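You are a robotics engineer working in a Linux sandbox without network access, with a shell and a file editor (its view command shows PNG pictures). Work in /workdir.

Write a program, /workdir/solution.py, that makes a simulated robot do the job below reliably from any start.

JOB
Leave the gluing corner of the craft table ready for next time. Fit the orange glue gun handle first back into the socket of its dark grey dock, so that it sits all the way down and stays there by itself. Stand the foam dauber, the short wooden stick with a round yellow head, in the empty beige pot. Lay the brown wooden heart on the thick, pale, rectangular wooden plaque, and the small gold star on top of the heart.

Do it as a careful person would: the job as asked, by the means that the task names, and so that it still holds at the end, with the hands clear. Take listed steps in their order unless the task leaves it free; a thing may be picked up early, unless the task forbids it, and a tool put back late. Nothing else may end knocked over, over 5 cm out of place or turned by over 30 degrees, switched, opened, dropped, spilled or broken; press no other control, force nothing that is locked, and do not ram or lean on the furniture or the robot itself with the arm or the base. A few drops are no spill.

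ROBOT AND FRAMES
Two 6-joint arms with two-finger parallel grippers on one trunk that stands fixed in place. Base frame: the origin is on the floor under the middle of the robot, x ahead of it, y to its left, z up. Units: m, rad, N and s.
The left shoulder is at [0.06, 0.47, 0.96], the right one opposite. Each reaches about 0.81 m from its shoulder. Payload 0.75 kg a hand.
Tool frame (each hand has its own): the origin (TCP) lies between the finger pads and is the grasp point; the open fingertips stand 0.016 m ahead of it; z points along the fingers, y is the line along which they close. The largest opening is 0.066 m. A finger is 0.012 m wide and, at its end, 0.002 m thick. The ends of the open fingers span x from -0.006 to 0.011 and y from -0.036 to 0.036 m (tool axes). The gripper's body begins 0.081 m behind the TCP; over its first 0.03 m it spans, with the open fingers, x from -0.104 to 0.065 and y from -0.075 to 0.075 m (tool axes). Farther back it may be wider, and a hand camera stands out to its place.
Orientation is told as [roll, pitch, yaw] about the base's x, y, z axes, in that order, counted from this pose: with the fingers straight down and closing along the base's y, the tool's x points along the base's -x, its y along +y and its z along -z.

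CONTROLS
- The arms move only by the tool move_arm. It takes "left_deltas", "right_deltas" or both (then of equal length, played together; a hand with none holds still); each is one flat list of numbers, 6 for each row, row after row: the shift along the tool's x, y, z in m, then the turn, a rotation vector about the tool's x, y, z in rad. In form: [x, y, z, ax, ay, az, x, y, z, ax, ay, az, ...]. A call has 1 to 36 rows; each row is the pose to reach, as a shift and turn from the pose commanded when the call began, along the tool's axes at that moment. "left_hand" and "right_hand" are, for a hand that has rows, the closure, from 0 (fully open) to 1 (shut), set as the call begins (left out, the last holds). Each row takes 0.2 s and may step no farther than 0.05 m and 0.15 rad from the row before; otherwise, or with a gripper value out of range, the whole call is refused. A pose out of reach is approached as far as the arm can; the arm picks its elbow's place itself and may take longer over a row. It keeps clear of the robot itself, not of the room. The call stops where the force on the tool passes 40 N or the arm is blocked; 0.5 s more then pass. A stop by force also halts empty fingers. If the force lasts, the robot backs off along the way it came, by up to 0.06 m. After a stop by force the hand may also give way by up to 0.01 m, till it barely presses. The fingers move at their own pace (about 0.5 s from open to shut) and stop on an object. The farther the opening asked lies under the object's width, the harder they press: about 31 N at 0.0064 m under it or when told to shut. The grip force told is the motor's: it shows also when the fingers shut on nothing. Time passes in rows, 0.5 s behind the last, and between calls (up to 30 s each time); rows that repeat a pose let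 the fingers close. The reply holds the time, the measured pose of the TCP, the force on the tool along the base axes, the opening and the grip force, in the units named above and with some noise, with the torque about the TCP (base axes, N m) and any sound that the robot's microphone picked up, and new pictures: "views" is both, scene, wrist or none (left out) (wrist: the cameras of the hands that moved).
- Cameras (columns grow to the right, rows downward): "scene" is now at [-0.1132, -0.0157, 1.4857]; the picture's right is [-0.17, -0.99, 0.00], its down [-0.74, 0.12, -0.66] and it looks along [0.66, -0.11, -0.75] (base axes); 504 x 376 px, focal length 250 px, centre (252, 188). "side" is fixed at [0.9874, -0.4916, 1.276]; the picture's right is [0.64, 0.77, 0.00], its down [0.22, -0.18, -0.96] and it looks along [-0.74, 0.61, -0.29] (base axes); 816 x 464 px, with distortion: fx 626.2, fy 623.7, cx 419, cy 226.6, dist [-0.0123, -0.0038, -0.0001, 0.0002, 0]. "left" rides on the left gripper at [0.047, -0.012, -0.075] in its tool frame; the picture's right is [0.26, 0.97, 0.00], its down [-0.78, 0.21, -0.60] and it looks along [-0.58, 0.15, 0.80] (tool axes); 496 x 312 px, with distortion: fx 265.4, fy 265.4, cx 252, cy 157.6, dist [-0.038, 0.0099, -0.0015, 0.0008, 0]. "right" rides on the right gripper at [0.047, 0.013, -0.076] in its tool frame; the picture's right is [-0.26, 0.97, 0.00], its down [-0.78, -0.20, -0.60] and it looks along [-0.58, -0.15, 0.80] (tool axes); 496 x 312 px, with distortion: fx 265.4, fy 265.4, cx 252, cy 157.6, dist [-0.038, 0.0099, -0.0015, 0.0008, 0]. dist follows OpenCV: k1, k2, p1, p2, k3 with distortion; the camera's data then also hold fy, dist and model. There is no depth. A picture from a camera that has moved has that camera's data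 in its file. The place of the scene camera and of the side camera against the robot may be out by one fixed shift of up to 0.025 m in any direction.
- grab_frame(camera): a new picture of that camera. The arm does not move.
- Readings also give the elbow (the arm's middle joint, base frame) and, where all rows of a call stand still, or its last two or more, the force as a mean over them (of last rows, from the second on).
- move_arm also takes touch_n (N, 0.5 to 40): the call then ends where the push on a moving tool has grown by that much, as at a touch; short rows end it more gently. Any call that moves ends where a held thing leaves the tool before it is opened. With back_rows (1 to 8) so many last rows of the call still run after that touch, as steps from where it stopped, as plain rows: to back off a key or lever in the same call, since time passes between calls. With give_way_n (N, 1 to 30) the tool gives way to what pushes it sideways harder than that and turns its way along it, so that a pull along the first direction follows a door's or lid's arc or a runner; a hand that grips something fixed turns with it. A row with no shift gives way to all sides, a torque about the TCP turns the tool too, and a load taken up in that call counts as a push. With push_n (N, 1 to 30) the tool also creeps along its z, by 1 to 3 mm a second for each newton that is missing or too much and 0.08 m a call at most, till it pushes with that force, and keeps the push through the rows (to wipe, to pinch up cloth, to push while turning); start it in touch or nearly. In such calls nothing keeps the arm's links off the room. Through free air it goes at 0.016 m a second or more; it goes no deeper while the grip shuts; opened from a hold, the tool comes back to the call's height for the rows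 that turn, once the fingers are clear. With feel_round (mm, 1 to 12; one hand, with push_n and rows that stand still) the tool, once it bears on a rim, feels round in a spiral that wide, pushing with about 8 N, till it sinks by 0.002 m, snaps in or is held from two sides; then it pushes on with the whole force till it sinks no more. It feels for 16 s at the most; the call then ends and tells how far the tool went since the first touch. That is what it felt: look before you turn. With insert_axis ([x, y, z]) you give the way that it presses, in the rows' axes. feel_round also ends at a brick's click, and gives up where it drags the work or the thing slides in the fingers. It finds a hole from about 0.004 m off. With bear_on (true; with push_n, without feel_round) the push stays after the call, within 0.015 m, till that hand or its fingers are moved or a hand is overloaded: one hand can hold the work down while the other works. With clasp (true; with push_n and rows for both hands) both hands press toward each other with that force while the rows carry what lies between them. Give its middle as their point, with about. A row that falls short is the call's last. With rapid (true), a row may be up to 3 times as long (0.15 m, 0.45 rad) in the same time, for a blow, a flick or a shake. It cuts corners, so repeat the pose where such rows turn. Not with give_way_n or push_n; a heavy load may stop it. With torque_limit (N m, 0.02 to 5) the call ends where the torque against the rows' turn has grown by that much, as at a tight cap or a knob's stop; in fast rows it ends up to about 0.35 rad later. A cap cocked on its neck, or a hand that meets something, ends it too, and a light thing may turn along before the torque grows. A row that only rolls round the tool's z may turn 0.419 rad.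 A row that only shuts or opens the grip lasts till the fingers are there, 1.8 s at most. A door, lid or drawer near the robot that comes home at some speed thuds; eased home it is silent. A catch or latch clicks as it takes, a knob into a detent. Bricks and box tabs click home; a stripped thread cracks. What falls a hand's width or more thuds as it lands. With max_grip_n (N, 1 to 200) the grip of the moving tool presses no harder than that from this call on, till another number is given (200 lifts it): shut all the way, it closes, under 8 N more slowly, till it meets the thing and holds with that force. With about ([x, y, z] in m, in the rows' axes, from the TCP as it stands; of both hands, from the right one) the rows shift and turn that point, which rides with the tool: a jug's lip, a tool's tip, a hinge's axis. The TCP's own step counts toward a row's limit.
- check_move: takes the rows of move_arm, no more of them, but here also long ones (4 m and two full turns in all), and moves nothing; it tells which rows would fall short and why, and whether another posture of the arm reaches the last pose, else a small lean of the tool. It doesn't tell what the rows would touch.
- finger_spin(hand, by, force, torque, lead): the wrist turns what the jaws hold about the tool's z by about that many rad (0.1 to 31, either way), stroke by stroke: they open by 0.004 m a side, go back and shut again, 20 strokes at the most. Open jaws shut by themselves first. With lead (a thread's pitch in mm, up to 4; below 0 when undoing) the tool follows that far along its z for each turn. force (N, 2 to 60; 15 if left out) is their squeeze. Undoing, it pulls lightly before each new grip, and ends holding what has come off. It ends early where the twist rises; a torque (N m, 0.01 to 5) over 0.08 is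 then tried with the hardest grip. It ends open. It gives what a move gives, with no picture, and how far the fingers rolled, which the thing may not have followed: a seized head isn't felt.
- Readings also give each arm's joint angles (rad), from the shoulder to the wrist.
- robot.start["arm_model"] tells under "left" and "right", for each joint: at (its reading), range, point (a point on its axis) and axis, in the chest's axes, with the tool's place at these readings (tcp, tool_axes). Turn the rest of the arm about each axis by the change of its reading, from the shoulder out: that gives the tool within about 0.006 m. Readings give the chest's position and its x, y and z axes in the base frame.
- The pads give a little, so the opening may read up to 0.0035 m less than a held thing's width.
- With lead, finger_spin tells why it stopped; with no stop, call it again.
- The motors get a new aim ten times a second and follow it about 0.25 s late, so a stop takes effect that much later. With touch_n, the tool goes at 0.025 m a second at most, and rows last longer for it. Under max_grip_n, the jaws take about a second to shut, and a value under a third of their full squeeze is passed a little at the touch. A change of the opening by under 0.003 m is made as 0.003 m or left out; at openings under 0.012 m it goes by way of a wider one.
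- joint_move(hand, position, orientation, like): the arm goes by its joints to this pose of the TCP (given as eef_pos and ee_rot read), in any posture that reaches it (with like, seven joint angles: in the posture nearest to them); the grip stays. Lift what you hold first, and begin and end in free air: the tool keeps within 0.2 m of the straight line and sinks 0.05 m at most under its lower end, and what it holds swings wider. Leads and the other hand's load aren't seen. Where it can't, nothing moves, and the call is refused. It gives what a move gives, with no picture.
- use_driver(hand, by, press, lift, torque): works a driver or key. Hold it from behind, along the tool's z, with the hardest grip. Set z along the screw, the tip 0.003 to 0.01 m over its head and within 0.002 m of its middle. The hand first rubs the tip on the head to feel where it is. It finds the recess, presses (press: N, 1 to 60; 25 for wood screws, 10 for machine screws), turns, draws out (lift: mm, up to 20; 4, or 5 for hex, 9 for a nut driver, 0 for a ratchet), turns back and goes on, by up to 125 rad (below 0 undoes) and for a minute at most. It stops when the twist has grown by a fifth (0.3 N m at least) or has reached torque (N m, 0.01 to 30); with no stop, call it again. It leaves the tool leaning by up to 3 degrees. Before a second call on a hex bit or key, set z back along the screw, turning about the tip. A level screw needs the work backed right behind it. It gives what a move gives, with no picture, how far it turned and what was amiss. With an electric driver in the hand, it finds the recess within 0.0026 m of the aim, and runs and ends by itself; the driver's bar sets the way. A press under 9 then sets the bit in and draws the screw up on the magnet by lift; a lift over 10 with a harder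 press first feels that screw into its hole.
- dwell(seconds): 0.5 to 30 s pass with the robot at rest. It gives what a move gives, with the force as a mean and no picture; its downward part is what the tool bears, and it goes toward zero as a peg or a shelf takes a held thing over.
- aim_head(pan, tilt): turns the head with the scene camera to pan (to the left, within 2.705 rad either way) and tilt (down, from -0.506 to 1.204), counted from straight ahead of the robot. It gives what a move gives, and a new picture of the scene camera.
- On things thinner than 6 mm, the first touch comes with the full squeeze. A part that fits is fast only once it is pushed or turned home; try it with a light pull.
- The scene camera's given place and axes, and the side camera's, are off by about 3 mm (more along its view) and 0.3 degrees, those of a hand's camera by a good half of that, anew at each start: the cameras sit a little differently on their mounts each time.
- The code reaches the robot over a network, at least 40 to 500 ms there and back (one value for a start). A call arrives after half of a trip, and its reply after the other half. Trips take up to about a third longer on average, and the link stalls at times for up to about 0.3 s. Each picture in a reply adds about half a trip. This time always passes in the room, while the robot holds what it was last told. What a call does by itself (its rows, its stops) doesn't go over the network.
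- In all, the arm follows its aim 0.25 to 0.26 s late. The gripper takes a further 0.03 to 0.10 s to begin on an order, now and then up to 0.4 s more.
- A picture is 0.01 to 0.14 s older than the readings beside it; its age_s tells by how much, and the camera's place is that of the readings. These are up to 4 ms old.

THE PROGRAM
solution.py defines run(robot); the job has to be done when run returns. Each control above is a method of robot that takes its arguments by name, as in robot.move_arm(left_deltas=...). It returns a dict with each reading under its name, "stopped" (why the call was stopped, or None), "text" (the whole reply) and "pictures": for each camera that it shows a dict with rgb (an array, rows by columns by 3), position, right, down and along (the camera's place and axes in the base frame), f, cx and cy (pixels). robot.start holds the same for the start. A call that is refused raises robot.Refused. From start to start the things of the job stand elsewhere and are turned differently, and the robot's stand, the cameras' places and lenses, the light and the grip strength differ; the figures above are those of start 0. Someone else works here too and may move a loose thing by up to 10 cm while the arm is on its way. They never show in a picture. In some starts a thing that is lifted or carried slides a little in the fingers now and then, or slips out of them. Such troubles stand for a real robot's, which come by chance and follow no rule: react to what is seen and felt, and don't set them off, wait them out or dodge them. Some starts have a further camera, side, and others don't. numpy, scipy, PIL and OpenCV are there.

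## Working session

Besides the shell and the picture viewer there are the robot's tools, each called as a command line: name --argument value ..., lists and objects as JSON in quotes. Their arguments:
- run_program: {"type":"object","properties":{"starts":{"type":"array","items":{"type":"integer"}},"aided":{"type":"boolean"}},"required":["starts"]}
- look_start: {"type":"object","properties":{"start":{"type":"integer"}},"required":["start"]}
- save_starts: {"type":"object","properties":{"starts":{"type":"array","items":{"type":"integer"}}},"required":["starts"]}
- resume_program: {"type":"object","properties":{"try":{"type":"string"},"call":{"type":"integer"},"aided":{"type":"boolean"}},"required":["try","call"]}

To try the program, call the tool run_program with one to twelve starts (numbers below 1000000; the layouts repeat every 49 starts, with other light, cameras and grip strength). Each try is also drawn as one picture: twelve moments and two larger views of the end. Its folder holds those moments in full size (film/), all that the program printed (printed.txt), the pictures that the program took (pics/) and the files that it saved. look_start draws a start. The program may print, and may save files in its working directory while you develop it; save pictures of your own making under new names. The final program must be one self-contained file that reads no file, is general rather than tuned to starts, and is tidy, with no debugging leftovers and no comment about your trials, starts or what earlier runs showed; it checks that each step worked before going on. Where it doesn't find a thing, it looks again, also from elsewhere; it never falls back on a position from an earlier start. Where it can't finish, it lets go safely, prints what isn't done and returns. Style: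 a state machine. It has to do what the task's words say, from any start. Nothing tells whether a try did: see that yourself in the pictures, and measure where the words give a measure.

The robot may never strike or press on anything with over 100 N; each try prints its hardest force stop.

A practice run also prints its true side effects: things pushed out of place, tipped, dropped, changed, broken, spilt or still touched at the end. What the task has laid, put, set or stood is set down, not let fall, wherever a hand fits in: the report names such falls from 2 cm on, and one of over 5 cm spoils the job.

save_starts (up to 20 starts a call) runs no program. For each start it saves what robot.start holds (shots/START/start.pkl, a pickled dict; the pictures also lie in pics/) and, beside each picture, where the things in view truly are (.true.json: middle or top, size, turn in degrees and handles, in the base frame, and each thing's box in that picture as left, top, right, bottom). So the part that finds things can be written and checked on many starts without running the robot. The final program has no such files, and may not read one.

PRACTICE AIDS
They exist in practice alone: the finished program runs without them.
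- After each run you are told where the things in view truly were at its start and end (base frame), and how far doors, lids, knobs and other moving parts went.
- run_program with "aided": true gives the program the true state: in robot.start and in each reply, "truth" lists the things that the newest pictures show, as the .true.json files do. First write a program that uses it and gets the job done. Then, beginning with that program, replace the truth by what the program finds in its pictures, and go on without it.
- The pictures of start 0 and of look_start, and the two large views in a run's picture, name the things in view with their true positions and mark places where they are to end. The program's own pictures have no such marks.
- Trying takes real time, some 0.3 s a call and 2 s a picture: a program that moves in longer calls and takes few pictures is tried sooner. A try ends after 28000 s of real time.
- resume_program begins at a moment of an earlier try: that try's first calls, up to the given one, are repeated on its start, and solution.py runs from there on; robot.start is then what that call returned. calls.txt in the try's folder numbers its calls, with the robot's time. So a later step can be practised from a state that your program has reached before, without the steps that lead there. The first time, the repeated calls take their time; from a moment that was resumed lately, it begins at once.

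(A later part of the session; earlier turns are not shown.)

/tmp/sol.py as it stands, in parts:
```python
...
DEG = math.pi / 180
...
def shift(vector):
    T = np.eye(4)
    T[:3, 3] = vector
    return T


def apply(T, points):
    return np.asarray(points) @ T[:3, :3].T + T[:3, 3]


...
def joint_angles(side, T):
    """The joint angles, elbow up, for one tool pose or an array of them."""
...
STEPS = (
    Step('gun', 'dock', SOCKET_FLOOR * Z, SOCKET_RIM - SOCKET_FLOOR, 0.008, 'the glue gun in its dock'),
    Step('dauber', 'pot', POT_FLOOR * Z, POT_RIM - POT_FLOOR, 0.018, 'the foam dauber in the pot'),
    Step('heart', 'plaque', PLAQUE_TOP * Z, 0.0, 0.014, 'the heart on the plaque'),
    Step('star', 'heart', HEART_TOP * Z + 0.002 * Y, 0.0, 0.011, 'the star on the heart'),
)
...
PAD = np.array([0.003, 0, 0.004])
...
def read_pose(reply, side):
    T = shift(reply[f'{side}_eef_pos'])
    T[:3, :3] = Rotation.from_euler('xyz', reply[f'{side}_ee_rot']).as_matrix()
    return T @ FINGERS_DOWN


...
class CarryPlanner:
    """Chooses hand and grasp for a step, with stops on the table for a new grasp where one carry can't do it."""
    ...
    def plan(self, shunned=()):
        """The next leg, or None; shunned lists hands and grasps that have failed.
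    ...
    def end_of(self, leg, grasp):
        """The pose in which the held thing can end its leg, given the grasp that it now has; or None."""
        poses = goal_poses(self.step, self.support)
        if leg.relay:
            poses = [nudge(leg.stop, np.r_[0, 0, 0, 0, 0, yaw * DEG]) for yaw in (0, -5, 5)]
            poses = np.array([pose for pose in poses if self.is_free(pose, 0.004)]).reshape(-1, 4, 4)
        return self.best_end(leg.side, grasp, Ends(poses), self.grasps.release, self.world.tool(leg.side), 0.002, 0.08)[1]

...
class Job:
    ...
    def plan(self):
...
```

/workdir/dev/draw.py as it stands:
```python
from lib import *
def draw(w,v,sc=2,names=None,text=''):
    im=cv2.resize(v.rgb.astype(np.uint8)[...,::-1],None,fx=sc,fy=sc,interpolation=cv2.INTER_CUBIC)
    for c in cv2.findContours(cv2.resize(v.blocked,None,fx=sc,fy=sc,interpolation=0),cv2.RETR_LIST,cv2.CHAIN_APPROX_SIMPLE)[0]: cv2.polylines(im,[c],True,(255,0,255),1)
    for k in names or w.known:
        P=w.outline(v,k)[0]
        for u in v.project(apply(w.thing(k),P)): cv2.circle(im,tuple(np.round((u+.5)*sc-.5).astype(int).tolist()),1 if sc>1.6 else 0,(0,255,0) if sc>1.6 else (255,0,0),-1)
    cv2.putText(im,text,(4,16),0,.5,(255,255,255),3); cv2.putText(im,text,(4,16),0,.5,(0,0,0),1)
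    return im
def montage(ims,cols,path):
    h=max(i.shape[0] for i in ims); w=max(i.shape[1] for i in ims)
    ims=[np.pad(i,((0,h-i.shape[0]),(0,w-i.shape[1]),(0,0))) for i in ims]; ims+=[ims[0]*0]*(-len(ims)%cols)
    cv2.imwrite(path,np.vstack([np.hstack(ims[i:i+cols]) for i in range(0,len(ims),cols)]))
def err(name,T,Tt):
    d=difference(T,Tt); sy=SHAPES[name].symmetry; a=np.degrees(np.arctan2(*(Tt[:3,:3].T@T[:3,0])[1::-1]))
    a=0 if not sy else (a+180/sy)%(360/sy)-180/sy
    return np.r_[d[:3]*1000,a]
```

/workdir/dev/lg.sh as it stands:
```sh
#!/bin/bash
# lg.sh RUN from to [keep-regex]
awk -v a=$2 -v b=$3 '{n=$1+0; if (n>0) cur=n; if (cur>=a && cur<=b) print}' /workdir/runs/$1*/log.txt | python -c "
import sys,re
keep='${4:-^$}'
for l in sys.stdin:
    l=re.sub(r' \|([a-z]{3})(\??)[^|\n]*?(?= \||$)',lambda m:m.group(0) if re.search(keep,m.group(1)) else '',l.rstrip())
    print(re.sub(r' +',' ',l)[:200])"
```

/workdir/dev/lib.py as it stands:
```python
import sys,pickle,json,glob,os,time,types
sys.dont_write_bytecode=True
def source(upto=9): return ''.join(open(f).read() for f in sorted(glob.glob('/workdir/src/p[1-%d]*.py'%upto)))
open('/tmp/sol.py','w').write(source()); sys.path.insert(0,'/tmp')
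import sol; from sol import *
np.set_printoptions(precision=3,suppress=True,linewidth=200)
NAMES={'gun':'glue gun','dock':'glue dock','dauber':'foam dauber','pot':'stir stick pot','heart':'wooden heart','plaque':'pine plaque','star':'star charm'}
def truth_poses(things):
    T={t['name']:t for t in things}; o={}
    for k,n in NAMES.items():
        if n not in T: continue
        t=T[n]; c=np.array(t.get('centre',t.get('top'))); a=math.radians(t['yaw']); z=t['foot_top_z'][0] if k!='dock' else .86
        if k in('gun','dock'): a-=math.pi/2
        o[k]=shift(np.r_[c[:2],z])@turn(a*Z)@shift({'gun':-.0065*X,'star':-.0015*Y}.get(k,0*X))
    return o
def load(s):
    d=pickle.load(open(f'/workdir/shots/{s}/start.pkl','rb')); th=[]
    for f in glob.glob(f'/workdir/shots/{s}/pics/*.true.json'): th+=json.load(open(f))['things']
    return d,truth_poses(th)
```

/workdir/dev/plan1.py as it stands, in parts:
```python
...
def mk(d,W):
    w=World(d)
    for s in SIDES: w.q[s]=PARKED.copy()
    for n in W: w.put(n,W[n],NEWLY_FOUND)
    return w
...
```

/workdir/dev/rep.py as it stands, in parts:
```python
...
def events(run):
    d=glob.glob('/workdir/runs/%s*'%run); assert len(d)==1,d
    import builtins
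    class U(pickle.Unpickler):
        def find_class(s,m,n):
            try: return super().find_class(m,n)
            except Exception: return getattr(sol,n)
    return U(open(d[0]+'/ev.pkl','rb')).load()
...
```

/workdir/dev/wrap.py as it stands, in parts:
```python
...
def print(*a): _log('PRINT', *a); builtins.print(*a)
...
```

run_program --starts '[9,11,23,24,25,26]' --aided true

```text
start 9: the program crashed; ended at 1132 s after 434 calls; force stops 4, the hardest at 40 N; side effects: none; picture: runs/020_start9/film.png
truly, at the start (base frame, m): glue gun middle [0.57, -0.054, 0.928], turned 180.0 degrees; glue dock top [0.62, 0.1, 0.876], turned -90.0 degrees; foam dauber middle [0.442, 0.032, 0.91], turned 107.0 degrees; stir stick pot middle [0.364, 0.178, 0.9], turned -32.0 degrees; wooden heart middle [0.354, -0.013, 0.865], turned 99.0 degrees; pine plaque middle [0.395, -0.153, 0.867], turned 7.0 degrees; star charm middle [0.515, -0.143, 0.862], turned 5.0 degrees; gold foil seal middle [0.36, 0.27, 0.874], turned 180.0 degrees; gold foil seal middle [0.42, 0.27, 0.874], turned 180.0 degrees; foil seal rack middle [0.42, 0.27, 0.867], turned 180.0 degrees; gold foil seal middle [0.48, 0.27, 0.874], turned 180.0 degrees; glue gun trigger middle [0.57, -0.028, 0.938], turned to -0.0 degrees (shut 0.0, open 15.0); glue gun dock power switch middle [0.56, 0.141, 0.879], slid to 0.0 (shut 0.0, open 0.012); glue gun dock middle [0.58, 0.1, 0.881], turned -90.0 degrees; seal embosser lever middle [0.39, 0.515, 0.993], turned to -0.0 degrees (shut 0.0, open 55.0)
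truly, at the end (base frame, m): glue gun middle [0.615, 0.099, 0.944], turned -90.0 degrees; glue dock top [0.62, 0.1, 0.876], turned -90.0 degrees; foam dauber middle [0.366, 0.179, 0.914], turned 109.0 degrees; stir stick pot middle [0.364, 0.178, 0.9], turned -32.0 degrees; wooden heart middle [0.395, -0.153, 0.879], turned 47.0 degrees; pine plaque middle [0.395, -0.154, 0.867], turned 7.0 degrees; star charm middle [0.393, -0.153, 0.886], turned -13.0 degrees; glue gun trigger middle [0.589, 0.099, 0.954], turned to -0.0 degrees (shut 0.0, open 15.0); glue gun dock power switch middle [0.56, 0.141, 0.879], slid to 0.0 (shut 0.0, open 0.012); glue gun dock middle [0.58, 0.1, 0.881], turned -90.0 degrees; gold foil seal middle [0.356, 0.272, 0.874], turned -177.0 degrees; gold foil seal middle [0.416, 0.275, 0.874], turned -177.0 degrees; foil seal rack middle [0.415, 0.276, 0.867], turned -177.0 degrees; gold foil seal middle [0.466, 0.291, 0.874], turned -171.0 degrees; polishing cloth middle [0.253, 0.153, 0.673], its own corners [[0.245, 0.263, 0.575], [0.232, 0.058, 0.585], [0.268, 0.054, 0.577], [0.265, 0.258, 0.592]], 15% lying open; greeting card middle [0.637, 0.235, 0.874], turned 180.0 degrees
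truly, parts that move: glue gun trigger turns from 0 (shut) to 15 (open) degrees: -0 at the start, -0 to -0 on the way, -0 at the end; glue gun dock power switch slides from 0 (shut) to 12 (open) mm: 0 at the start, 0 to 0 on the way, 0 at the end; seal embosser lever turns from 0 (shut) to 55 (open) degrees: -0 at the start, -0 to -0 on the way, -0 at the end; roller embosser crank turns from 0 (shut) to 360 (open) degrees: 0 at the start, 0 to 0 on the way, 0 at the end
GRIP: the right arm was stopped: stopped in row 11 (right hand): the held thing left the tool; the commanded pose is now the measured one
LOWER: the gun has caught on the rim
LOWER: the gun has caught on the rim
LOWER: the left arm was stopped: stopped in row 9 (left hand): the force on the tool passed its limit at 40 N (the readings are from after the stop); the commanded pose is now the measured one
CARRY: the left arm was stopped: stopped in row 4 (left hand): the force on the tool passed its limit at 40 N (the readings are from after the stop); the commanded pose is now the measured one
CARRY: the left arm was stopped: stopped in row 5 (left hand): the force on the tool passed its limit at 40 N (the readings are from after the stop); the commanded pose is now the measured one
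CARRY: the left arm was stopped: stopped in row 4 (left hand): the force on the tool passed its limit at 40 N (the readings are from after the stop); the commanded pose is now the measured one
CARRY: the right arm was stopped: stopped in row 8 (right hand): the held thing left the tool; the commanded pose is now the measured one
calls 435 real 1701s
too many calls

start 11: the program crashed; ended at 982 s after 179 calls; force stops 0; side effects: dauber on the floor; picture: runs/020_start11/film.png
truly, at the start (base frame, m): glue gun middle [0.57, -0.053, 0.928], turned -180.0 degrees; glue dock top [0.62, 0.1, 0.876], turned -90.0 degrees; foam dauber middle [0.35, 0.096, 0.91], turned -156.0 degrees; stir stick pot middle [0.389, 0.179, 0.9], turned -25.0 degrees; wooden heart middle [0.5, -0.06, 0.865], turned -87.0 degrees; pine plaque middle [0.38, -0.145, 0.867], turned 78.0 degrees; star charm middle [0.585, -0.182, 0.862], turned -31.0 degrees; gold foil seal middle [0.36, 0.27, 0.874], turned -180.0 degrees; gold foil seal middle [0.42, 0.27, 0.874], turned -180.0 degrees; foil seal rack middle [0.42, 0.27, 0.867], turned -180.0 degrees; glue gun trigger middle [0.57, -0.027, 0.938], turned to -0.0 degrees (shut 0.0, open 15.0); gold foil seal middle [0.48, 0.27, 0.874], turned -180.0 degrees; glue gun dock power switch middle [0.56, 0.141, 0.879], slid to 0.0 (shut 0.0, open 0.012); glue gun dock middle [0.58, 0.1, 0.881], turned -90.0 degrees
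truly, at the end (base frame, m): glue gun middle [0.367, 0.044, 0.878], turned 123.0 degrees; glue dock top [0.62, 0.1, 0.876], turned -90.0 degrees; foam dauber middle [0.272, 0.712, 0.014], turned 165.0 degrees; stir stick pot middle [0.389, 0.179, 0.9], turned -25.0 degrees; wooden heart middle [0.5, -0.06, 0.865], turned -87.0 degrees; pine plaque middle [0.38, -0.145, 0.867], turned 78.0 degrees; star charm middle [0.585, -0.182, 0.862], turned -31.0 degrees; seal embosser lever middle [0.39, 0.515, 0.993], turned to -0.0 degrees (shut 0.0, open 55.0); seal embosser middle [0.39, 0.47, 0.888], turned 0.0 degrees; gold foil seal middle [0.36, 0.27, 0.874], turned -180.0 degrees; gold foil seal middle [0.42, 0.27, 0.874], turned -180.0 degrees; foil seal rack middle [0.42, 0.27, 0.867], turned -180.0 degrees; gold foil seal middle [0.48, 0.27, 0.874], turned -180.0 degrees
truly, parts that move: glue gun trigger turns from 0 (shut) to 15 (open) degrees: -0 at the start, -0 to -0 on the way, -0 at the end; glue gun dock power switch slides from 0 (shut) to 12 (open) mm: 0 at the start, 0 to 0 on the way, 0 at the end; seal embosser lever turns from 0 (shut) to 55 (open) degrees: -0 at the start, -0 to -0 on the way, -0 at the end; roller embosser crank turns from 0 (shut) to 360 (open) degrees: 0 at the start, 0 to 0 on the way, 0 at the end
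calls 180 real 1700s
too many calls

start 23: the program ran to its end; ended at 496 s after 214 calls; force stops 0; side effects: none; picture: runs/020_start23/film.png
truly, at the start (base frame, m): glue gun middle [0.57, -0.053, 0.928], turned -180.0 degrees; glue dock top [0.62, 0.1, 0.876], turned -90.0 degrees; foam dauber middle [0.431, 0.14, 0.91], turned 155.0 degrees; stir stick pot middle [0.338, 0.166, 0.9], turned 10.0 degrees; wooden heart middle [0.407, 0.006, 0.865], turned 71.0 degrees; pine plaque middle [0.41, -0.122, 0.867], turned -70.0 degrees; star charm middle [0.508, -0.102, 0.862], turned -131.0 degrees; gold foil seal middle [0.36, 0.27, 0.874], turned -180.0 degrees; gold foil seal middle [0.42, 0.27, 0.874], turned -180.0 degrees; foil seal rack middle [0.42, 0.27, 0.867], turned -180.0 degrees; gold foil seal middle [0.48, 0.27, 0.874], turned -180.0 degrees; glue gun dock power switch middle [0.56, 0.141, 0.879], slid to 0.0 (shut 0.0, open 0.012); glue gun trigger middle [0.57, -0.027, 0.938], turned to -0.0 degrees (shut 0.0, open 15.0); glue gun dock middle [0.58, 0.1, 0.881], turned -90.0 degrees; seal embosser lever middle [0.39, 0.515, 0.993], turned to -0.0 degrees (shut 0.0, open 55.0); seal embosser middle [0.39, 0.47, 0.888], turned 0.0 degrees
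truly, at the end (base frame, m): glue gun middle [0.614, 0.101, 0.944], turned -91.0 degrees; glue dock top [0.62, 0.1, 0.876], turned -90.0 degrees; foam dauber middle [0.339, 0.166, 0.914], turned 144.0 degrees; stir stick pot middle [0.338, 0.166, 0.9], turned 10.0 degrees; wooden heart middle [0.409, -0.119, 0.879], turned 20.0 degrees; pine plaque middle [0.41, -0.122, 0.867], turned -70.0 degrees; star charm middle [0.407, -0.119, 0.886], turned -125.0 degrees; seal embosser lever middle [0.39, 0.515, 0.993], turned to -0.0 degrees (shut 0.0, open 55.0); seal embosser middle [0.39, 0.47, 0.888], turned 0.0 degrees; gold foil seal middle [0.36, 0.27, 0.874], turned -180.0 degrees; gold foil seal middle [0.42, 0.27, 0.874], turned -180.0 degrees; foil seal rack middle [0.42, 0.27, 0.867], turned -180.0 degrees; gold foil seal middle [0.48, 0.27, 0.874], turned -180.0 degrees
truly, parts that move: glue gun dock power switch slides from 0 (shut) to 12 (open) mm: 0 at the start, 0 to 0 on the way, 0 at the end; glue gun trigger turns from 0 (shut) to 15 (open) degrees: -0 at the start, -0 to -0 on the way, -0 at the end; seal embosser lever turns from 0 (shut) to 55 (open) degrees: -0 at the start, -0 to -0 on the way, -0 at the end; roller embosser crank turns from 0 (shut) to 360 (open) degrees: 0 at the start, 0 to 0 on the way, 0 at the end
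The gluing corner is ready.
calls 214 real 697s

start 24: the program ran to its end; ended at 510 s after 219 calls; force stops 0; side effects: none; picture: runs/020_start24/film.png
truly, at the start (base frame, m): glue gun middle [0.57, -0.053, 0.928], turned -180.0 degrees; glue dock top [0.62, 0.1, 0.876], turned -90.0 degrees; foam dauber middle [0.359, 0.116, 0.91], turned -5.0 degrees; stir stick pot middle [0.4, 0.18, 0.9], turned 180.0 degrees; wooden heart middle [0.326, 0.002, 0.865], turned 93.0 degrees; pine plaque middle [0.373, -0.137, 0.867], turned -122.0 degrees; star charm middle [0.507, -0.06, 0.862], turned -62.0 degrees; gold foil seal middle [0.36, 0.27, 0.874], turned -180.0 degrees; gold foil seal middle [0.42, 0.27, 0.874], turned -180.0 degrees; foil seal rack middle [0.42, 0.27, 0.867], turned -180.0 degrees; gold foil seal middle [0.48, 0.27, 0.874], turned -180.0 degrees; glue gun trigger middle [0.57, -0.027, 0.938], turned to -0.0 degrees (shut 0.0, open 15.0); glue gun dock power switch middle [0.56, 0.141, 0.879], slid to 0.0 (shut 0.0, open 0.012); glue gun dock middle [0.58, 0.1, 0.881], turned -90.0 degrees; seal embosser lever middle [0.39, 0.515, 0.993], turned to -0.0 degrees (shut 0.0, open 55.0)
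truly, at the end (base frame, m): glue gun middle [0.616, 0.101, 0.944], turned -92.0 degrees; glue dock top [0.62, 0.1, 0.876], turned -90.0 degrees; foam dauber middle [0.4, 0.179, 0.914], turned -6.0 degrees; stir stick pot middle [0.4, 0.18, 0.9], turned 180.0 degrees; wooden heart middle [0.375, -0.136, 0.879], turned 79.0 degrees; pine plaque middle [0.373, -0.137, 0.867], turned -122.0 degrees; star charm middle [0.375, -0.135, 0.886], turned -52.0 degrees; seal embosser lever middle [0.39, 0.515, 0.993], turned to -0.0 degrees (shut 0.0, open 55.0); seal embosser middle [0.39, 0.47, 0.888], turned 0.0 degrees; gold foil seal middle [0.36, 0.27, 0.874], turned -180.0 degrees; gold foil seal middle [0.42, 0.27, 0.874], turned -180.0 degrees; foil seal rack middle [0.42, 0.27, 0.867], turned -180.0 degrees; gold foil seal middle [0.48, 0.27, 0.874], turned -180.0 degrees
truly, parts that move: glue gun trigger turns from 0 (shut) to 15 (open) degrees: -0 at the start, -0 to -0 on the way, -0 at the end; glue gun dock power switch slides from 0 (shut) to 12 (open) mm: 0 at the start, 0 to 0 on the way, 0 at the end; seal embosser lever turns from 0 (shut) to 55 (open) degrees: -0 at the start, -0 to -0 on the way, -0 at the end; roller embosser crank turns from 0 (shut) to 360 (open) degrees: 0 at the start, 0 to 0 on the way, 0 at the end
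LOWER: the gun has caught on the rim
LOWER: the gun has caught on the rim
The gluing corner is ready.
calls 219 real 767s

start 25: the program ran to its end; ended at 356 s after 167 calls; force stops 0; side effects: none; picture: runs/020_start25/film.png
truly, at the start (base frame, m): glue gun middle [0.57, -0.004, 0.928], turned 180.0 degrees; glue dock top [0.62, 0.15, 0.876], turned -90.0 degrees; foam dauber middle [0.412, 0.15, 0.91], turned 132.0 degrees; stir stick pot middle [0.348, 0.235, 0.9], turned 115.0 degrees; wooden heart middle [0.38, 0.055, 0.865], turned 180.0 degrees; pine plaque middle [0.348, -0.048, 0.867], turned 165.0 degrees; star charm middle [0.475, -0.071, 0.862], turned 39.0 degrees; gold foil seal middle [0.36, 0.32, 0.874], turned 180.0 degrees; gold foil seal middle [0.42, 0.32, 0.874], turned 180.0 degrees; foil seal rack middle [0.42, 0.32, 0.867], turned 180.0 degrees; gold foil seal middle [0.48, 0.32, 0.874], turned 180.0 degrees; glue gun dock power switch middle [0.56, 0.191, 0.879], slid to 0.0 (shut 0.0, open 0.012); glue gun trigger middle [0.57, 0.022, 0.938], turned to -0.0 degrees (shut 0.0, open 15.0); glue gun dock middle [0.58, 0.15, 0.881], turned -90.0 degrees; seal embosser lever middle [0.39, 0.565, 0.993], turned to -0.0 degrees (shut 0.0, open 55.0); seal embosser middle [0.39, 0.52, 0.888], turned 0.0 degrees
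truly, at the end (base frame, m): glue gun middle [0.613, 0.152, 0.944], turned -90.0 degrees; glue dock top [0.62, 0.15, 0.876], turned -90.0 degrees; foam dauber middle [0.35, 0.236, 0.914], turned 127.0 degrees; stir stick pot middle [0.348, 0.235, 0.9], turned 115.0 degrees; wooden heart middle [0.343, -0.046, 0.879], turned 165.0 degrees; pine plaque middle [0.346, -0.048, 0.867], turned 165.0 degrees; star charm middle [0.344, -0.048, 0.886], turned 56.0 degrees; seal embosser lever middle [0.39, 0.565, 0.993], turned to -0.0 degrees (shut 0.0, open 55.0); seal embosser middle [0.39, 0.52, 0.888], turned 0.0 degrees; gold foil seal middle [0.36, 0.32, 0.874], turned 180.0 degrees; gold foil seal middle [0.42, 0.32, 0.874], turned 180.0 degrees; foil seal rack middle [0.42, 0.32, 0.867], turned 180.0 degrees; gold foil seal middle [0.48, 0.32, 0.874], turned 180.0 degrees
truly, parts that move: glue gun dock power switch slides from 0 (shut) to 12 (open) mm: 0 at the start, 0 to 0 on the way, 0 at the end; glue gun trigger turns from 0 (shut) to 15 (open) degrees: -0 at the start, -0 to -0 on the way, -0 at the end; seal embosser lever turns from 0 (shut) to 55 (open) degrees: -0 at the start, -0 to -0 on the way, -0 at the end; roller embosser crank turns from 0 (shut) to 360 (open) degrees: 0 at the start, 0 to 0 on the way, 0 at the end
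The gluing corner is ready.
calls 167 real 523s

start 26: the program ran to its end; ended at 158 s after 49 calls; force stops 0; side effects: glue gun is still touched; picture: runs/020_start26/film.png
truly, at the start (base frame, m): glue gun middle [0.62, -0.104, 0.928], turned 180.0 degrees; glue dock top [0.67, 0.05, 0.876], turned -90.0 degrees; foam dauber middle [0.487, 0.027, 0.91], turned -99.0 degrees; stir stick pot middle [0.435, 0.121, 0.9], turned -180.0 degrees; wooden heart middle [0.452, -0.054, 0.865], turned -77.0 degrees; pine plaque middle [0.498, -0.21, 0.867], turned -7.0 degrees; star charm middle [0.619, -0.236, 0.862], turned -161.0 degrees; gold foil seal middle [0.41, 0.22, 0.874], turned 180.0 degrees; gold foil seal middle [0.47, 0.22, 0.874], turned 180.0 degrees; foil seal rack middle [0.47, 0.22, 0.867], turned 180.0 degrees; gold foil seal middle [0.53, 0.22, 0.874], turned 180.0 degrees; glue gun dock power switch middle [0.61, 0.091, 0.879], slid to 0.0 (shut 0.0, open 0.012); seal embosser lever middle [0.44, 0.465, 0.993], turned to -0.0 degrees (shut 0.0, open 55.0); glue gun trigger middle [0.62, -0.078, 0.938], turned to -0.0 degrees (shut 0.0, open 15.0); seal embosser middle [0.44, 0.42, 0.888], turned 0.0 degrees; glue gun dock middle [0.63, 0.05, 0.881], turned -90.0 degrees
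truly, at the end (base frame, m): glue gun middle [0.523, -0.082, 0.933], turned -105.0 degrees; glue dock top [0.67, 0.05, 0.876], turned -90.0 degrees; foam dauber middle [0.487, 0.027, 0.91], turned -99.0 degrees; stir stick pot middle [0.435, 0.121, 0.9], turned -180.0 degrees; wooden heart middle [0.452, -0.054, 0.865], turned -77.0 degrees; pine plaque middle [0.498, -0.21, 0.867], turned -7.0 degrees; star charm middle [0.619, -0.236, 0.862], turned -161.0 degrees; glue gun trigger middle [0.499, -0.076, 0.943], turned to -0.0 degrees (shut 0.0, open 15.0); glue gun dock middle [0.63, 0.05, 0.881], turned -90.0 degrees; glue gun dock power switch middle [0.61, 0.091, 0.879], slid to 0.0 (shut 0.0, open 0.012); seal embosser lever middle [0.44, 0.465, 0.993], turned to -0.0 degrees (shut 0.0, open 55.0); glue gun dock cord middle [0.829, -0.013, 0.918]; greeting card middle [0.687, 0.185, 0.874], turned 180.0 degrees; gold foil seal middle [0.53, 0.22, 0.874], turned 180.0 degrees; gold foil seal middle [0.47, 0.22, 0.874], turned 180.0 degrees; foil seal rack middle [0.47, 0.22, 0.867], turned 180.0 degrees
truly, parts that move: glue gun dock power switch slides from 0 (shut) to 12 (open) mm: 0 at the start, 0 to 0 on the way, 0 at the end; seal embosser lever turns from 0 (shut) to 55 (open) degrees: -0 at the start, -0 to -0 on the way, -0 at the end; glue gun trigger turns from 0 (shut) to 15 (open) degrees: -0 at the start, -0 to -0 on the way, -0 at the end
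LOWER: the right arm would be overstretched
RECOVER: the right arm would be overstretched
RECOVER: the right arm would be overstretched
RECOVER: the right arm would be overstretched
RECOVER: the right arm would be overstretched
RECOVER: the right arm would be overstretched
RECOVER: the right arm would be overstretched
RECOVER: the right arm would be overstretched
RECOVER: the right arm would be overstretched
RECOVER: the right arm would be overstretched
RECOVER: the right arm would be overstretched
RECOVER: the right arm would be overstretched
RECOVER: the right arm would be overstretched
RECOVER: the right arm would be overstretched
RECOVER: the right arm would be overstretched
RECOVER: the right arm would be overstretched
RECOVER: the right arm would be overstretched
RECOVER: the right arm would be overstretched
RECOVER: the right arm would be overstretched
RECOVER: the right arm would be overstretched
RECOVER: the right arm would be overstretched
RECOVER: the right arm would be overstretched
RECOVER: the right arm would be overstretched
RECOVER: the right arm would be overstretched
RECOVER: the right arm would be overstretched
RECOVER: the right arm would be overstretched
RECOVER: the right arm would be overstretched
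RECOVER: the right arm would be overstretched
RECOVER: the right arm would be overstretched
RECOVER: the right arm would be overstretched
RECOVER: the right arm would be overstretched
FINISH: the right arm would be overstretched
Not done: the glue gun in its dock; the foam dauber in the pot; the heart on the plaque; the star on the heart.
calls 49 real 271s
```

```bash
cd /workdir; dev/lg.sh 020_start26 10 50 '^$' | grep -v "RECOVER" | cut -c1-190 | head -60
```

```text
 10 t42 r to [ 297.9 -468.7 1202.1] err [-6.7 1.4 6.2] 1.3deg F [10 1 8] w 66.0
PLAN (83s)
SEARCH (83s)
 11 t47 l to [386.8 47.7 987.7] err [-1.1 -1.4 1.3] 0.4deg F [-11 14 -3] w 66.0
 12 SEE left 0.3s |STA 49 44 66 d0.6,1.1
 14 t55 l to [504.2 101.7 997.6] err [-0.9 1.8 -3.3] 0.4deg F [ 3 -3 5] w 66.0
 15 SEE left 0.4s |STA? 0 0 0 d1.2,0.1
 16 t61 l to [ 416.8 -18.9 1004. ] err [ 0. -1.1 2.4] 0.7deg F [-10 18 -5] w 66.0
 17 SEE left 0.3s |STA 56 41 81 d0.7,0.1
 18 t67 l to [ 300.7 472.1 1198. ] err [-3.9 2.1 2.1] 1.7deg F [10 -1 9] w 66.0
 19 SEE scene 0.9s |DOC 96 86 94 d0.2,0.0 |GUN 99 77 96 d0.1,0.0 |HEA 99 86 99 d0.1,0.0 |POT 99 75 99 d0.2,0.0 |DAU 99 86 99 d0.2,0.1 |PLA 99 84 99 d0.3,0.0 |STA 99 66 66 new [ 630.6 -238.2 
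 20 t73 r to [ 531.6 -267.4 988.2] err [-0.8 -2.1 1.6] 0.1deg F [-19 -8 -5] w 66.0
 21 SEE right 0.7s |STA 99 85 88 d4.6,18.2
PLAN (130s)
 leg gun right relay to [540. -80. 860.] z-axis [0. 0. 1.] tilt 78 at [-33.3 1.4 118.9] roll 78 q [0.66, 0.6, 1.51, -2.1, 0.56, -2.4]
REACH (133s) gun
 23 t88 r to [ 484.6 -166.6 1008.6] err [ 1.6 -3.2 -1.8] 0.8deg F [2 1 7] w 66.0
 24 SEE right 0.3s |GUN 46 84 99 d0.2,0.0
 25 t92 r to [ 566.5 -153. 992.4] err [ 1.5 -1.9 -0.5] 0.6deg F [-13 -8 2] w 66.0
 26 SEE right 0.1s |GUN 62 77 83 d0.5,0.1
 27 t96 r to [ 600.4 -145.7 983.5] err [ 0.2 0.5 -1.4] 0.2deg F [-14 -9 3] w 66.0
 28 SEE right 0.1s |GUN 57 79 99 d0.4,0.1
 29 t99 r to [ 617.8 -144.7 981.2] err [-0.3 -1. 0.2] 0.2deg F [-15 -10 2] w 66.0
 30 t101 r to [ 626.3 -142.7 979.4] err [-0.5 -0.3 0.4] 0.4deg F [-16 -10 3] w 66.0
GRIP (165s) gun
 31 fingers right -> 35.4 force 32.8 ([0.62, -0.104, 0.928], 180.0, 0)
 32 t105 r to [ 629.1 -143.5 1003.6] err [ 1.7 -0.3 -14.7] 1.5deg F [ 0 1 -12] w 35.4
CARRY (173s) gun
 33 SEE right 0.1s |GUN 35 86 99 d0.6,0.5
 36 t123 r to [ 571.9 -92.2 1017.9] err [ 0.4 1.1 -1.5] 0.9deg F [-13 -6 0] w 35.1
LOWER (202s) gun
 38 t130 l to [383.5 -79.6 993. ] err [-1.5 -1.5 1.8] 0.6deg F [-5 10 1] w 66.0
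 39 SEE left 0.9s |GUN 78 82 99 d11.7,18.0
 40 SEE right 1.3s |GUN 40 71 67 d0.3,0.1
 41 t139 r to [576.4 -90.2 990.8] err [-0.4 -0.1 -3. ] 0.5deg F [-19 -5 -1] w 35.1
 42 SEE left 0.3s |GUN 78 78 86 d1.1,0.7
 43 SEE right 0.9s |GUN 42 82 94 d1.8,5.5
 44 t144 r to [575.7 -90. 985.2] err [ 0.1 0.2 -0. ] 0.5deg F [-15 -4 -2] w 35.1
 45 SEE left 0.9s |GUN 70 66 86 d3.1,2.9
 46 SEE right 0.9s |GUN 32 77 99 d12.0,4.1
PRINT LOWER: the right arm would be overstretched
FINISH (251s) gun
 47 fingers left -> 66.0 force 0.0 ([0.523, -0.082, 0.934], -105.0, 2)
 48 t154 l to [ 347.1 -29.7 1067.5] err [ 1.6 1.3 -1.5] 0.5deg F [ 9 -19 2] w 66.0
 49 t158 l to [ 302. 471.9 1198.8] err [-2.6 1.9 3. ] 1.8deg F [ 9 -2 6] w 66.0
PRINT FINISH: the right arm would be overstretched
PRINT Not done: the glue gun in its dock; the foam dauber in the pot; the heart on the plaque; the star on the heart.
END dock [678.1 51.7 859.8] yaw -180 tilt 0.1
END gun [535.5 -92.9 868.2] yaw 159 tilt 2.0
END heart [459.9 -53.2 859.8] yaw -77 tilt 0.1
END pot [442.6 122.1 860.2] yaw -0 tilt 0.1
END dauber [494.8 28.9 860. ] yaw 1 tilt 0.0
END plaque [ 503.3 -208.7 860.1] yaw -7 tilt 0.2
END star [ 630.1 -233.8 859.9] yaw 55 tilt 0.0
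```

```bash
cd /workdir/dev; cat plan4.py; cat plan3.py | head -40
```

```text
# planner coverage: plan4.py STEP mode(up|lie) stride per
from plan1 import *
k=int(sys.argv[1]); step=STEPS[k]; mode=sys.argv[2]; rng=np.random.default_rng(int(os.environ.get('R',1))); out=Counter(); bad=[]; ts=[]; edge=[]
for s in range(int(os.environ.get('F',0)),40,int(sys.argv[3])):
    d,W0=load(s)
    if len(W0)<7: continue
    for st in STEPS[:k]: W0[st.thing]=W0[st.support]@shift(st.seat)
    for j in range(int(sys.argv[4])):
        W=dict(W0); sh=SHAPES[step.thing]
        if mode=='lie' or j:
            for _ in range(300):
                a=rng.uniform(0,7)
                if mode=='lie':
                    u=rng.uniform(0,1)**2; p=W0[step.thing][:3,3]*(1-u)+W0[step.support][:3,3]*u+rng.normal(0,.04,3); p[2]=TABLE
                    W[step.thing]=shift(p)@turn(a*Z)@sh.rests[rng.integers(1,len(sh.rests))]
                else: W[step.thing]=nudge(W0[step.thing],np.r_[rng.uniform(.03,.1)*np.array([math.cos(a),math.sin(a)]),0,0,0,rng.uniform(-.4,.4)])
                if clear(W,step.thing,.004 if mode=='lie' else .012): break
            else: continue
        r=''; W1=dict(W); info=[]
        for i in range(5):
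            t=time.time(); P=CarryPlanner(mk(d,W),step); leg=P.plan(); ts.append(time.time()-t)
            if leg is None:
                r+='x' if P.plan_push() is None else 'p'; break
            r+=leg.side[0].upper() if W[step.thing][2,2]>.9 else leg.side[0]
            if leg.stop is None: break
            W[step.thing]=leg.stop; L=apply(inv(W['dock']),leg.stop[:3,3]); edge.append((TABLE_EDGES-L[:2]).min()); info.append(round(edge[-1]*100))
        out[r]+=1; m=apply(W1[step.thing],sh.middle)
        if r[-1] in 'xp' or len(r)>3 or os.environ.get('V'): print(s,r,info,m[:2],'axis',W1[step.thing][:2,2].round(1),'%.0fs'%ts[-1],flush=True); bad.append((s,W1))
print(dict(out),'time',np.percentile(ts,[50,90,100]).round(1),'edge',np.percentile(edge or [0],[0,10,50]))
pickle.dump(bad,open('/tmp/bad_%s_%s.pkl'%(k,mode),'wb'))
# elbow limit against plan quality
from plan1 import *
LOW=float(sys.argv[1])
def strain2(side,T,slack=0.0):
    q=joint_angles(side,T); low=np.array([-1.9,-1.0,LOW,-2.2,0.40,-2.78])-slack; high=np.array([1.9,1.08,2.40,2.2,2.03,2.78])+slack
    near=np.maximum(np.maximum(low+0.3-q,q-high+0.3),0)/0.3
    return np.where(((q>=low)&(q<=high)).all(-1),near**2@[1,1,2,1,1,1],np.inf)
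sol.strain=strain2
for k,step in [(k,STEPS[k]) for k in map(int,sys.argv[3])]:
    rng=np.random.default_rng(1); out=Counter(); Q=[]
    for s in range(0,40,int(sys.argv[2])):
        d,W0=load(s)
        if len(W0)<7: continue
        for st in STEPS[:k]: W0[st.thing]=W0[st.support]@shift(st.seat)
        for mv in [None,step.thing]:
            W=dict(W0)
            if mv:
                for _ in range(100):
                    a=rng.uniform(0,7); W[mv]=nudge(W0[mv],np.r_[rng.uniform(.03,.1)*np.array([math.cos(a),math.sin(a)]),0,0,0,rng.uniform(-.4,.4)])
                    if clear(W,mv,.012): break
                else: continue
            r=''
            for i in range(3):
                P=CarryPlanner(mk(d,W),step); leg=P.plan()
                if leg is None: r+='x'; break
                r+=leg.side[0]; pick=W[step.thing]@leg.grasp; goal=P.best_end(leg.side,leg.grasp,leg.goals,P.grasps.release,pick)[1]
                if goal is None: r+='?'; break
                place=goal@leg.grasp
                Q.append([min(joint_angles(leg.side,pick)[2],joint_angles(leg.side,place)[2]),min(joint_angles(leg.side,shift(P.rise*Z)@pick)[2],joint_angles(leg.side,shift(P.rise*Z)@place)[2]),math.acos(-pick[2,2])/DEG,abs(math.asin(pick[2,1])/DEG)])
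                if not leg.relay: break
                W[step.thing]=goal
            out[r]+=1
    print(LOW,step.thing,dict(out),'| q3',np.percentile(Q,[0,10,50],axis=0)[:,0].round(2),'lifted',np.percentile(Q,[0,10,50],axis=0)[:,1].round(2),'tilt',np.percentile(Q,[50,90,100],axis=0)[:,2].round(),'roll',np.percentile(Q,[50,90,100],axis=0)[:,3].round(),flush=True)
```

```bash
cd /workdir/dev; cat > ih.py <<'EOF'
# ih.py RUN from to : true gun yaw/centre against the read hand
from rep import *
ev=events(sys.argv[1]); side=sys.argv[4]
for e in ev:
    if e[0]=='call' and int(sys.argv[2])<=e[1]<=int(sys.argv[3]):
        t=[t for t in e[4].get('truth',[]) if t['name']=='glue gun']
        H=read_pose(e[4],side); q=joint_angles(side,H)
        if t: t=t[0]; a=math.radians(t['yaw']-90); v=H[:3,:3].T@np.array([math.cos(a),math.sin(a),0]); print(e[1],'c in hand',(apply(inv(H),t['centre'])*1000).round(),'axis angle in hand %.0f'%(math.atan2(v[0],v[2])/DEG),'tilt',t.get('tilt'),'w %.1f'%(e[4][side+'_grip_width']*1000),'q',q.round(2))
EOF
PYTHONPATH=.:$PYTHONPATH python ih.py 020_start26 30 47 right
cat > plan5.py <<'EOF'
# legs for the things as they stand at the starts
from plan1 import *
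k=int(sys.argv[1]); step=STEPS[k]
for s in eval(sys.argv[2]):
    d,W=load(s)
    if len(W)<7: continue
    for st in STEPS[:k]: W[st.thing]=W[st.support]@shift(st.seat)
    o='%2d %s:'%(s,(W[step.thing][:2,3]*100).round())
    for i in range(4):
        t=time.time(); P=CarryPlanner(mk(d,W),step); leg=P.plan()
        if leg is None: o+=' x'; break
        T=W[step.thing]@leg.grasp; c=apply(leg.grasp,PAD); end=P.end_of(leg,leg.grasp) if 0 else None
        o+=' | %s x%3.0f z%3.0f tilt%3.0f roll%3.0f q3 %.2f'%(leg.side[0],c[0]*1000,c[2]*1000,math.acos(-T[2,2])/DEG,math.asin(T[2,1])/DEG,joint_angles(leg.side,T)[2])
        if leg.stop is None: break
        W[step.thing]=leg.stop; o+=' -> %s'%(leg.stop[:2,3]*100).round()
    print(o,flush=True)
EOF
PYTHONPATH=.:$PYTHONPATH timeout 550 python plan5.py 0 "range(0,40)"
```

```text
30 c in hand [ 59. -55.   4.] axis angle in hand 84 tilt 0 w 66.0 q [ 0.64  0.59  1.52 -2.07  0.61 -2.41]
31 c in hand [ 60. -55.   3.] axis angle in hand 84 tilt 0 w 35.4 q [ 0.64  0.6   1.52 -2.05  0.61 -2.43]
32 c in hand [ 60. -53.   4.] axis angle in hand 85 tilt 2 w 35.4 q [ 0.64  0.56  1.48 -1.89  0.57 -2.61]
33 c in hand [ 60. -53.   4.] axis angle in hand 85 tilt 1 w 35.4 q [ 0.64  0.56  1.48 -1.9   0.57 -2.61]
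34 c in hand [ 42. -63.   2.] axis angle in hand 46 tilt 80 w 35.4 q [ 0.57  0.3   1.42 -0.95  0.85 -1.97]
35 c in hand [ 31. -47.  26.] axis angle in hand 105 tilt 82 w 35.1 q [ 0.44  0.35  1.32  0.62  1.06 -0.91]
36 c in hand [ 41. -58.  31.] axis angle in hand 61 tilt 5 w 35.1 q [ 0.35  0.65  1.26  1.57  1.03 -0.28]
37 c in hand [ 40. -59.  31.] axis angle in hand 62 tilt 5 w 35.1 q [ 0.35  0.65  1.26  1.57  1.03 -0.28]
38 c in hand [ 40. -59.  31.] axis angle in hand 62 tilt 5 w 35.1 q [ 0.35  0.66  1.26  1.57  1.03 -0.28]
39 c in hand [ 40. -58.  31.] axis angle in hand 62 tilt 5 w 35.1 q [ 0.35  0.66  1.26  1.57  1.03 -0.28]
40 c in hand [ 40. -58.  31.] axis angle in hand 62 tilt 5 w 35.1 q [ 0.35  0.66  1.26  1.57  1.03 -0.28]
41 c in hand [ 37. -58.  35.] axis angle in hand 61 tilt 1 w 35.1 q [ 0.31  0.95  0.8   1.44  1.4  -0.06]
42 c in hand [ 37. -58.  35.] axis angle in hand 61 tilt 1 w 35.1 q [ 0.31  0.95  0.8   1.44  1.4  -0.05]
43 c in hand [ 37. -58.  35.] axis angle in hand 61 tilt 1 w 35.1 q [ 0.31  0.95  0.8   1.44  1.4  -0.05]
44 c in hand [ 38. -59.  36.] axis angle in hand 61 tilt 2 w 35.1 q [ 0.31  1.07  0.62  1.46  1.51 -0.02]
45 c in hand [ 38. -59.  36.] axis angle in hand 61 tilt 2 w 35.1 q [ 0.31  1.07  0.62  1.46  1.51 -0.02]
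46 c in hand [ 38. -59.  36.] axis angle in hand 61 tilt 2 w 35.1 q [ 0.31  1.07  0.62  1.46  1.51 -0.02]
47 c in hand [ 38. -59.  36.] axis angle in hand 61 tilt 2 w 35.1 q [ 0.31  1.07  0.61  1.46  1.51 -0.01]
 0 [ 57. -11.]: | r x  1 z117 tilt 46 roll-24 q3 1.22 -> [44.  2.] | l x 28 z117 tilt 54 roll-24 q3 1.48
 1 [57. -6.]: | r x -9 z117 tilt 46 roll-24 q3 1.08 -> [49. -5.] | l x 18 z117 tilt 51 roll-12 q3 1.16
 2 [57. -6.]: | r x -9 z117 tilt 46 roll-24 q3 1.08 -> [47. -3.] | l x 18 z117 tilt 51 roll-12 q3 1.23
 3 [ 50. -23.]: | r x-30 z117 tilt 49 roll-48 q3 1.33
 4 [57. -1.]: | r x-18 z118 tilt 63 roll-24 q3 1.06 -> [44. -0.] | l x 19 z117 tilt 41 roll-12 q3 1.39
 5 [57. -6.]: | r x -9 z117 tilt 46 roll-24 q3 1.08 -> [49. -5.] | l x 18 z117 tilt 51 roll-12 q3 1.16
 6 [57. -6.]: | r x -9 z117 tilt 46 roll-24 q3 1.08 -> [47. -3.] | l x 18 z117 tilt 51 roll-12 q3 1.23
 7 [57. -6.]: | r x -9 z117 tilt 46 roll-24 q3 1.08 -> [44. -5.] | l x 19 z117 tilt 46 roll-24 q3 1.27
 8 [ 57. -11.]: | r x  1 z117 tilt 46 roll-24 q3 1.22 -> [ 44. -10.] | l x 28 z117 tilt 54 roll-24 q3 1.19
 9 [57. -6.]: | r x -9 z117 tilt 46 roll-24 q3 1.08 -> [49. -0.] | l x 18 z117 tilt 51 roll-12 q3 1.20
10 [57. -6.]: | r x -9 z117 tilt 46 roll-24 q3 1.08 -> [44. -3.] | l x 19 z117 tilt 46 roll-24 q3 1.26
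11 [57. -6.]: | r x -9 z117 tilt 46 roll-24 q3 1.08 -> [44. -3.] | l x 19 z117 tilt 46 roll-24 q3 1.26
12 [ 50. -23.]: | r x-30 z117 tilt 49 roll-48 q3 1.33
13 [ 50. -23.]: | r x-30 z117 tilt 49 roll-48 q3 1.33
14 [57. -6.]: | r x -9 z117 tilt 46 roll-24 q3 1.08 -> [44. -5.] | l x 19 z117 tilt 46 roll-24 q3 1.27
15 [57. -6.]: | r x -9 z117 tilt 46 roll-24 q3 1.08 -> [44. -5.] | l x 19 z117 tilt 46 roll-24 q3 1.27
16 [57. -6.]: | r x -8 z117 tilt 54 roll-24 q3 1.15 -> [44.  7.] | l x 19 z117 tilt 46 roll-24 q3 1.41
17 [57. -1.]: | r x-18 z118 tilt 63 roll-24 q3 1.06 -> [44. -0.] | l x 19 z117 tilt 41 roll-12 q3 1.39
18 [57.  4.]: | l x 39 z117 tilt 46 roll 24 q3 1.12
19 [57. -6.]: | r x -9 z117 tilt 46 roll-24 q3 1.08 -> [44. -3.] | l x 19 z117 tilt 46 roll-24 q3 1.26
20 [ 57. -11.]: | r x 21 z117 tilt 46 roll-24 q3 1.15 -> [ 44. -10.] | l x 38 z118 tilt 70 roll  0 q3 1.39
21 [57. -6.]: | r x -9 z117 tilt 46 roll-24 q3 1.08 -> [44. -5.] | l x 19 z117 tilt 46 roll-24 q3 1.27
22 [62. -6.]: | r x-30 z118 tilt 78 roll 78 q3 1.37 -> [49. -5.] | l x 28 z118 tilt 61 roll-12 q3 1.24
23 [57. -6.]: | r x -9 z117 tilt 46 roll-24 q3 1.08 -> [47. -3.] | l x 19 z117 tilt 46 roll-24 q3 1.14
24 [57. -6.]: | r x -9 z117 tilt 46 roll-24 q3 1.08 -> [44. -5.] | l x 19 z117 tilt 46 roll-24 q3 1.27
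25 [57. -1.]: | r x-18 z118 tilt 63 roll-24 q3 1.06 -> [44. -0.] | l x 19 z117 tilt 41 roll-12 q3 1.39
26 [ 62. -11.]: | r x 31 z117 tilt 52 roll 36 q3 1.02 -> [ 47. -13.] | l x 38 z118 tilt 72 roll-24 q3 1.03
27 [57. -1.]: | r x-18 z118 tilt 63 roll-24 q3 1.06 -> [44.  7.] | l x 19 z117 tilt 41 roll-12 q3 1.51
28 [ 57. -11.]: | r x  1 z117 tilt 46 roll-24 q3 1.22 -> [ 47. -10.] | l x 28 z117 tilt 54 roll-24 q3 1.07
29 [57. -1.]: | l x 29 z117 tilt 52 roll 36 q3 1.08 -> [47.  7.] | l x  8 z117 tilt 50 roll  0 q3 1.63
30 [ 57. -11.]: | r x  1 z117 tilt 46 roll-24 q3 1.22 -> [47. -5.] | l x 28 z117 tilt 54 roll-24 q3 1.31
31 [57. -6.]: | r x -9 z117 tilt 46 roll-24 q3 1.08 -> [49. -5.] | l x 18 z117 tilt 51 roll-12 q3 1.16
32 [57. -6.]: | r x 31 z117 tilt 52 roll 36 q3 1.13 -> [47.  2.] | l x 19 z117 tilt 46 roll-24 q3 1.34
33 [57. -1.]: | r x-18 z118 tilt 63 roll-24 q3 1.06 -> [44.  7.] | l x 19 z117 tilt 41 roll-12 q3 1.51
34 [57. -6.]: | r x -9 z117 tilt 46 roll-24 q3 1.08 -> [44. -5.] | l x 19 z117 tilt 46 roll-24 q3 1.27
35 [ 62. -11.]: | r x-29 z117 tilt 41 roll-36 q3 1.08 -> [ 47. -10.] | l x 38 z118 tilt 72 roll 24 q3 1.20
36 [ 50. -23.]: | r x-30 z117 tilt 49 roll-48 q3 1.33
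37 [57. -6.]: | r x -9 z117 tilt 46 roll-24 q3 1.08 -> [49. -3.] | l x 18 z117 tilt 51 roll-12 q3 1.09
38 [62. -6.]: | r x-29 z117 tilt 52 roll-36 q3 1.05 -> [52. -5.] | l x 38 z117 tilt 54 roll-24 q3 1.13
39 [57. -6.]: | r x -9 z117 tilt 46 roll-24 q3 1.08 -> [44. -0.] | l x 19 z117 tilt 46 roll-24 q3 1.36
```

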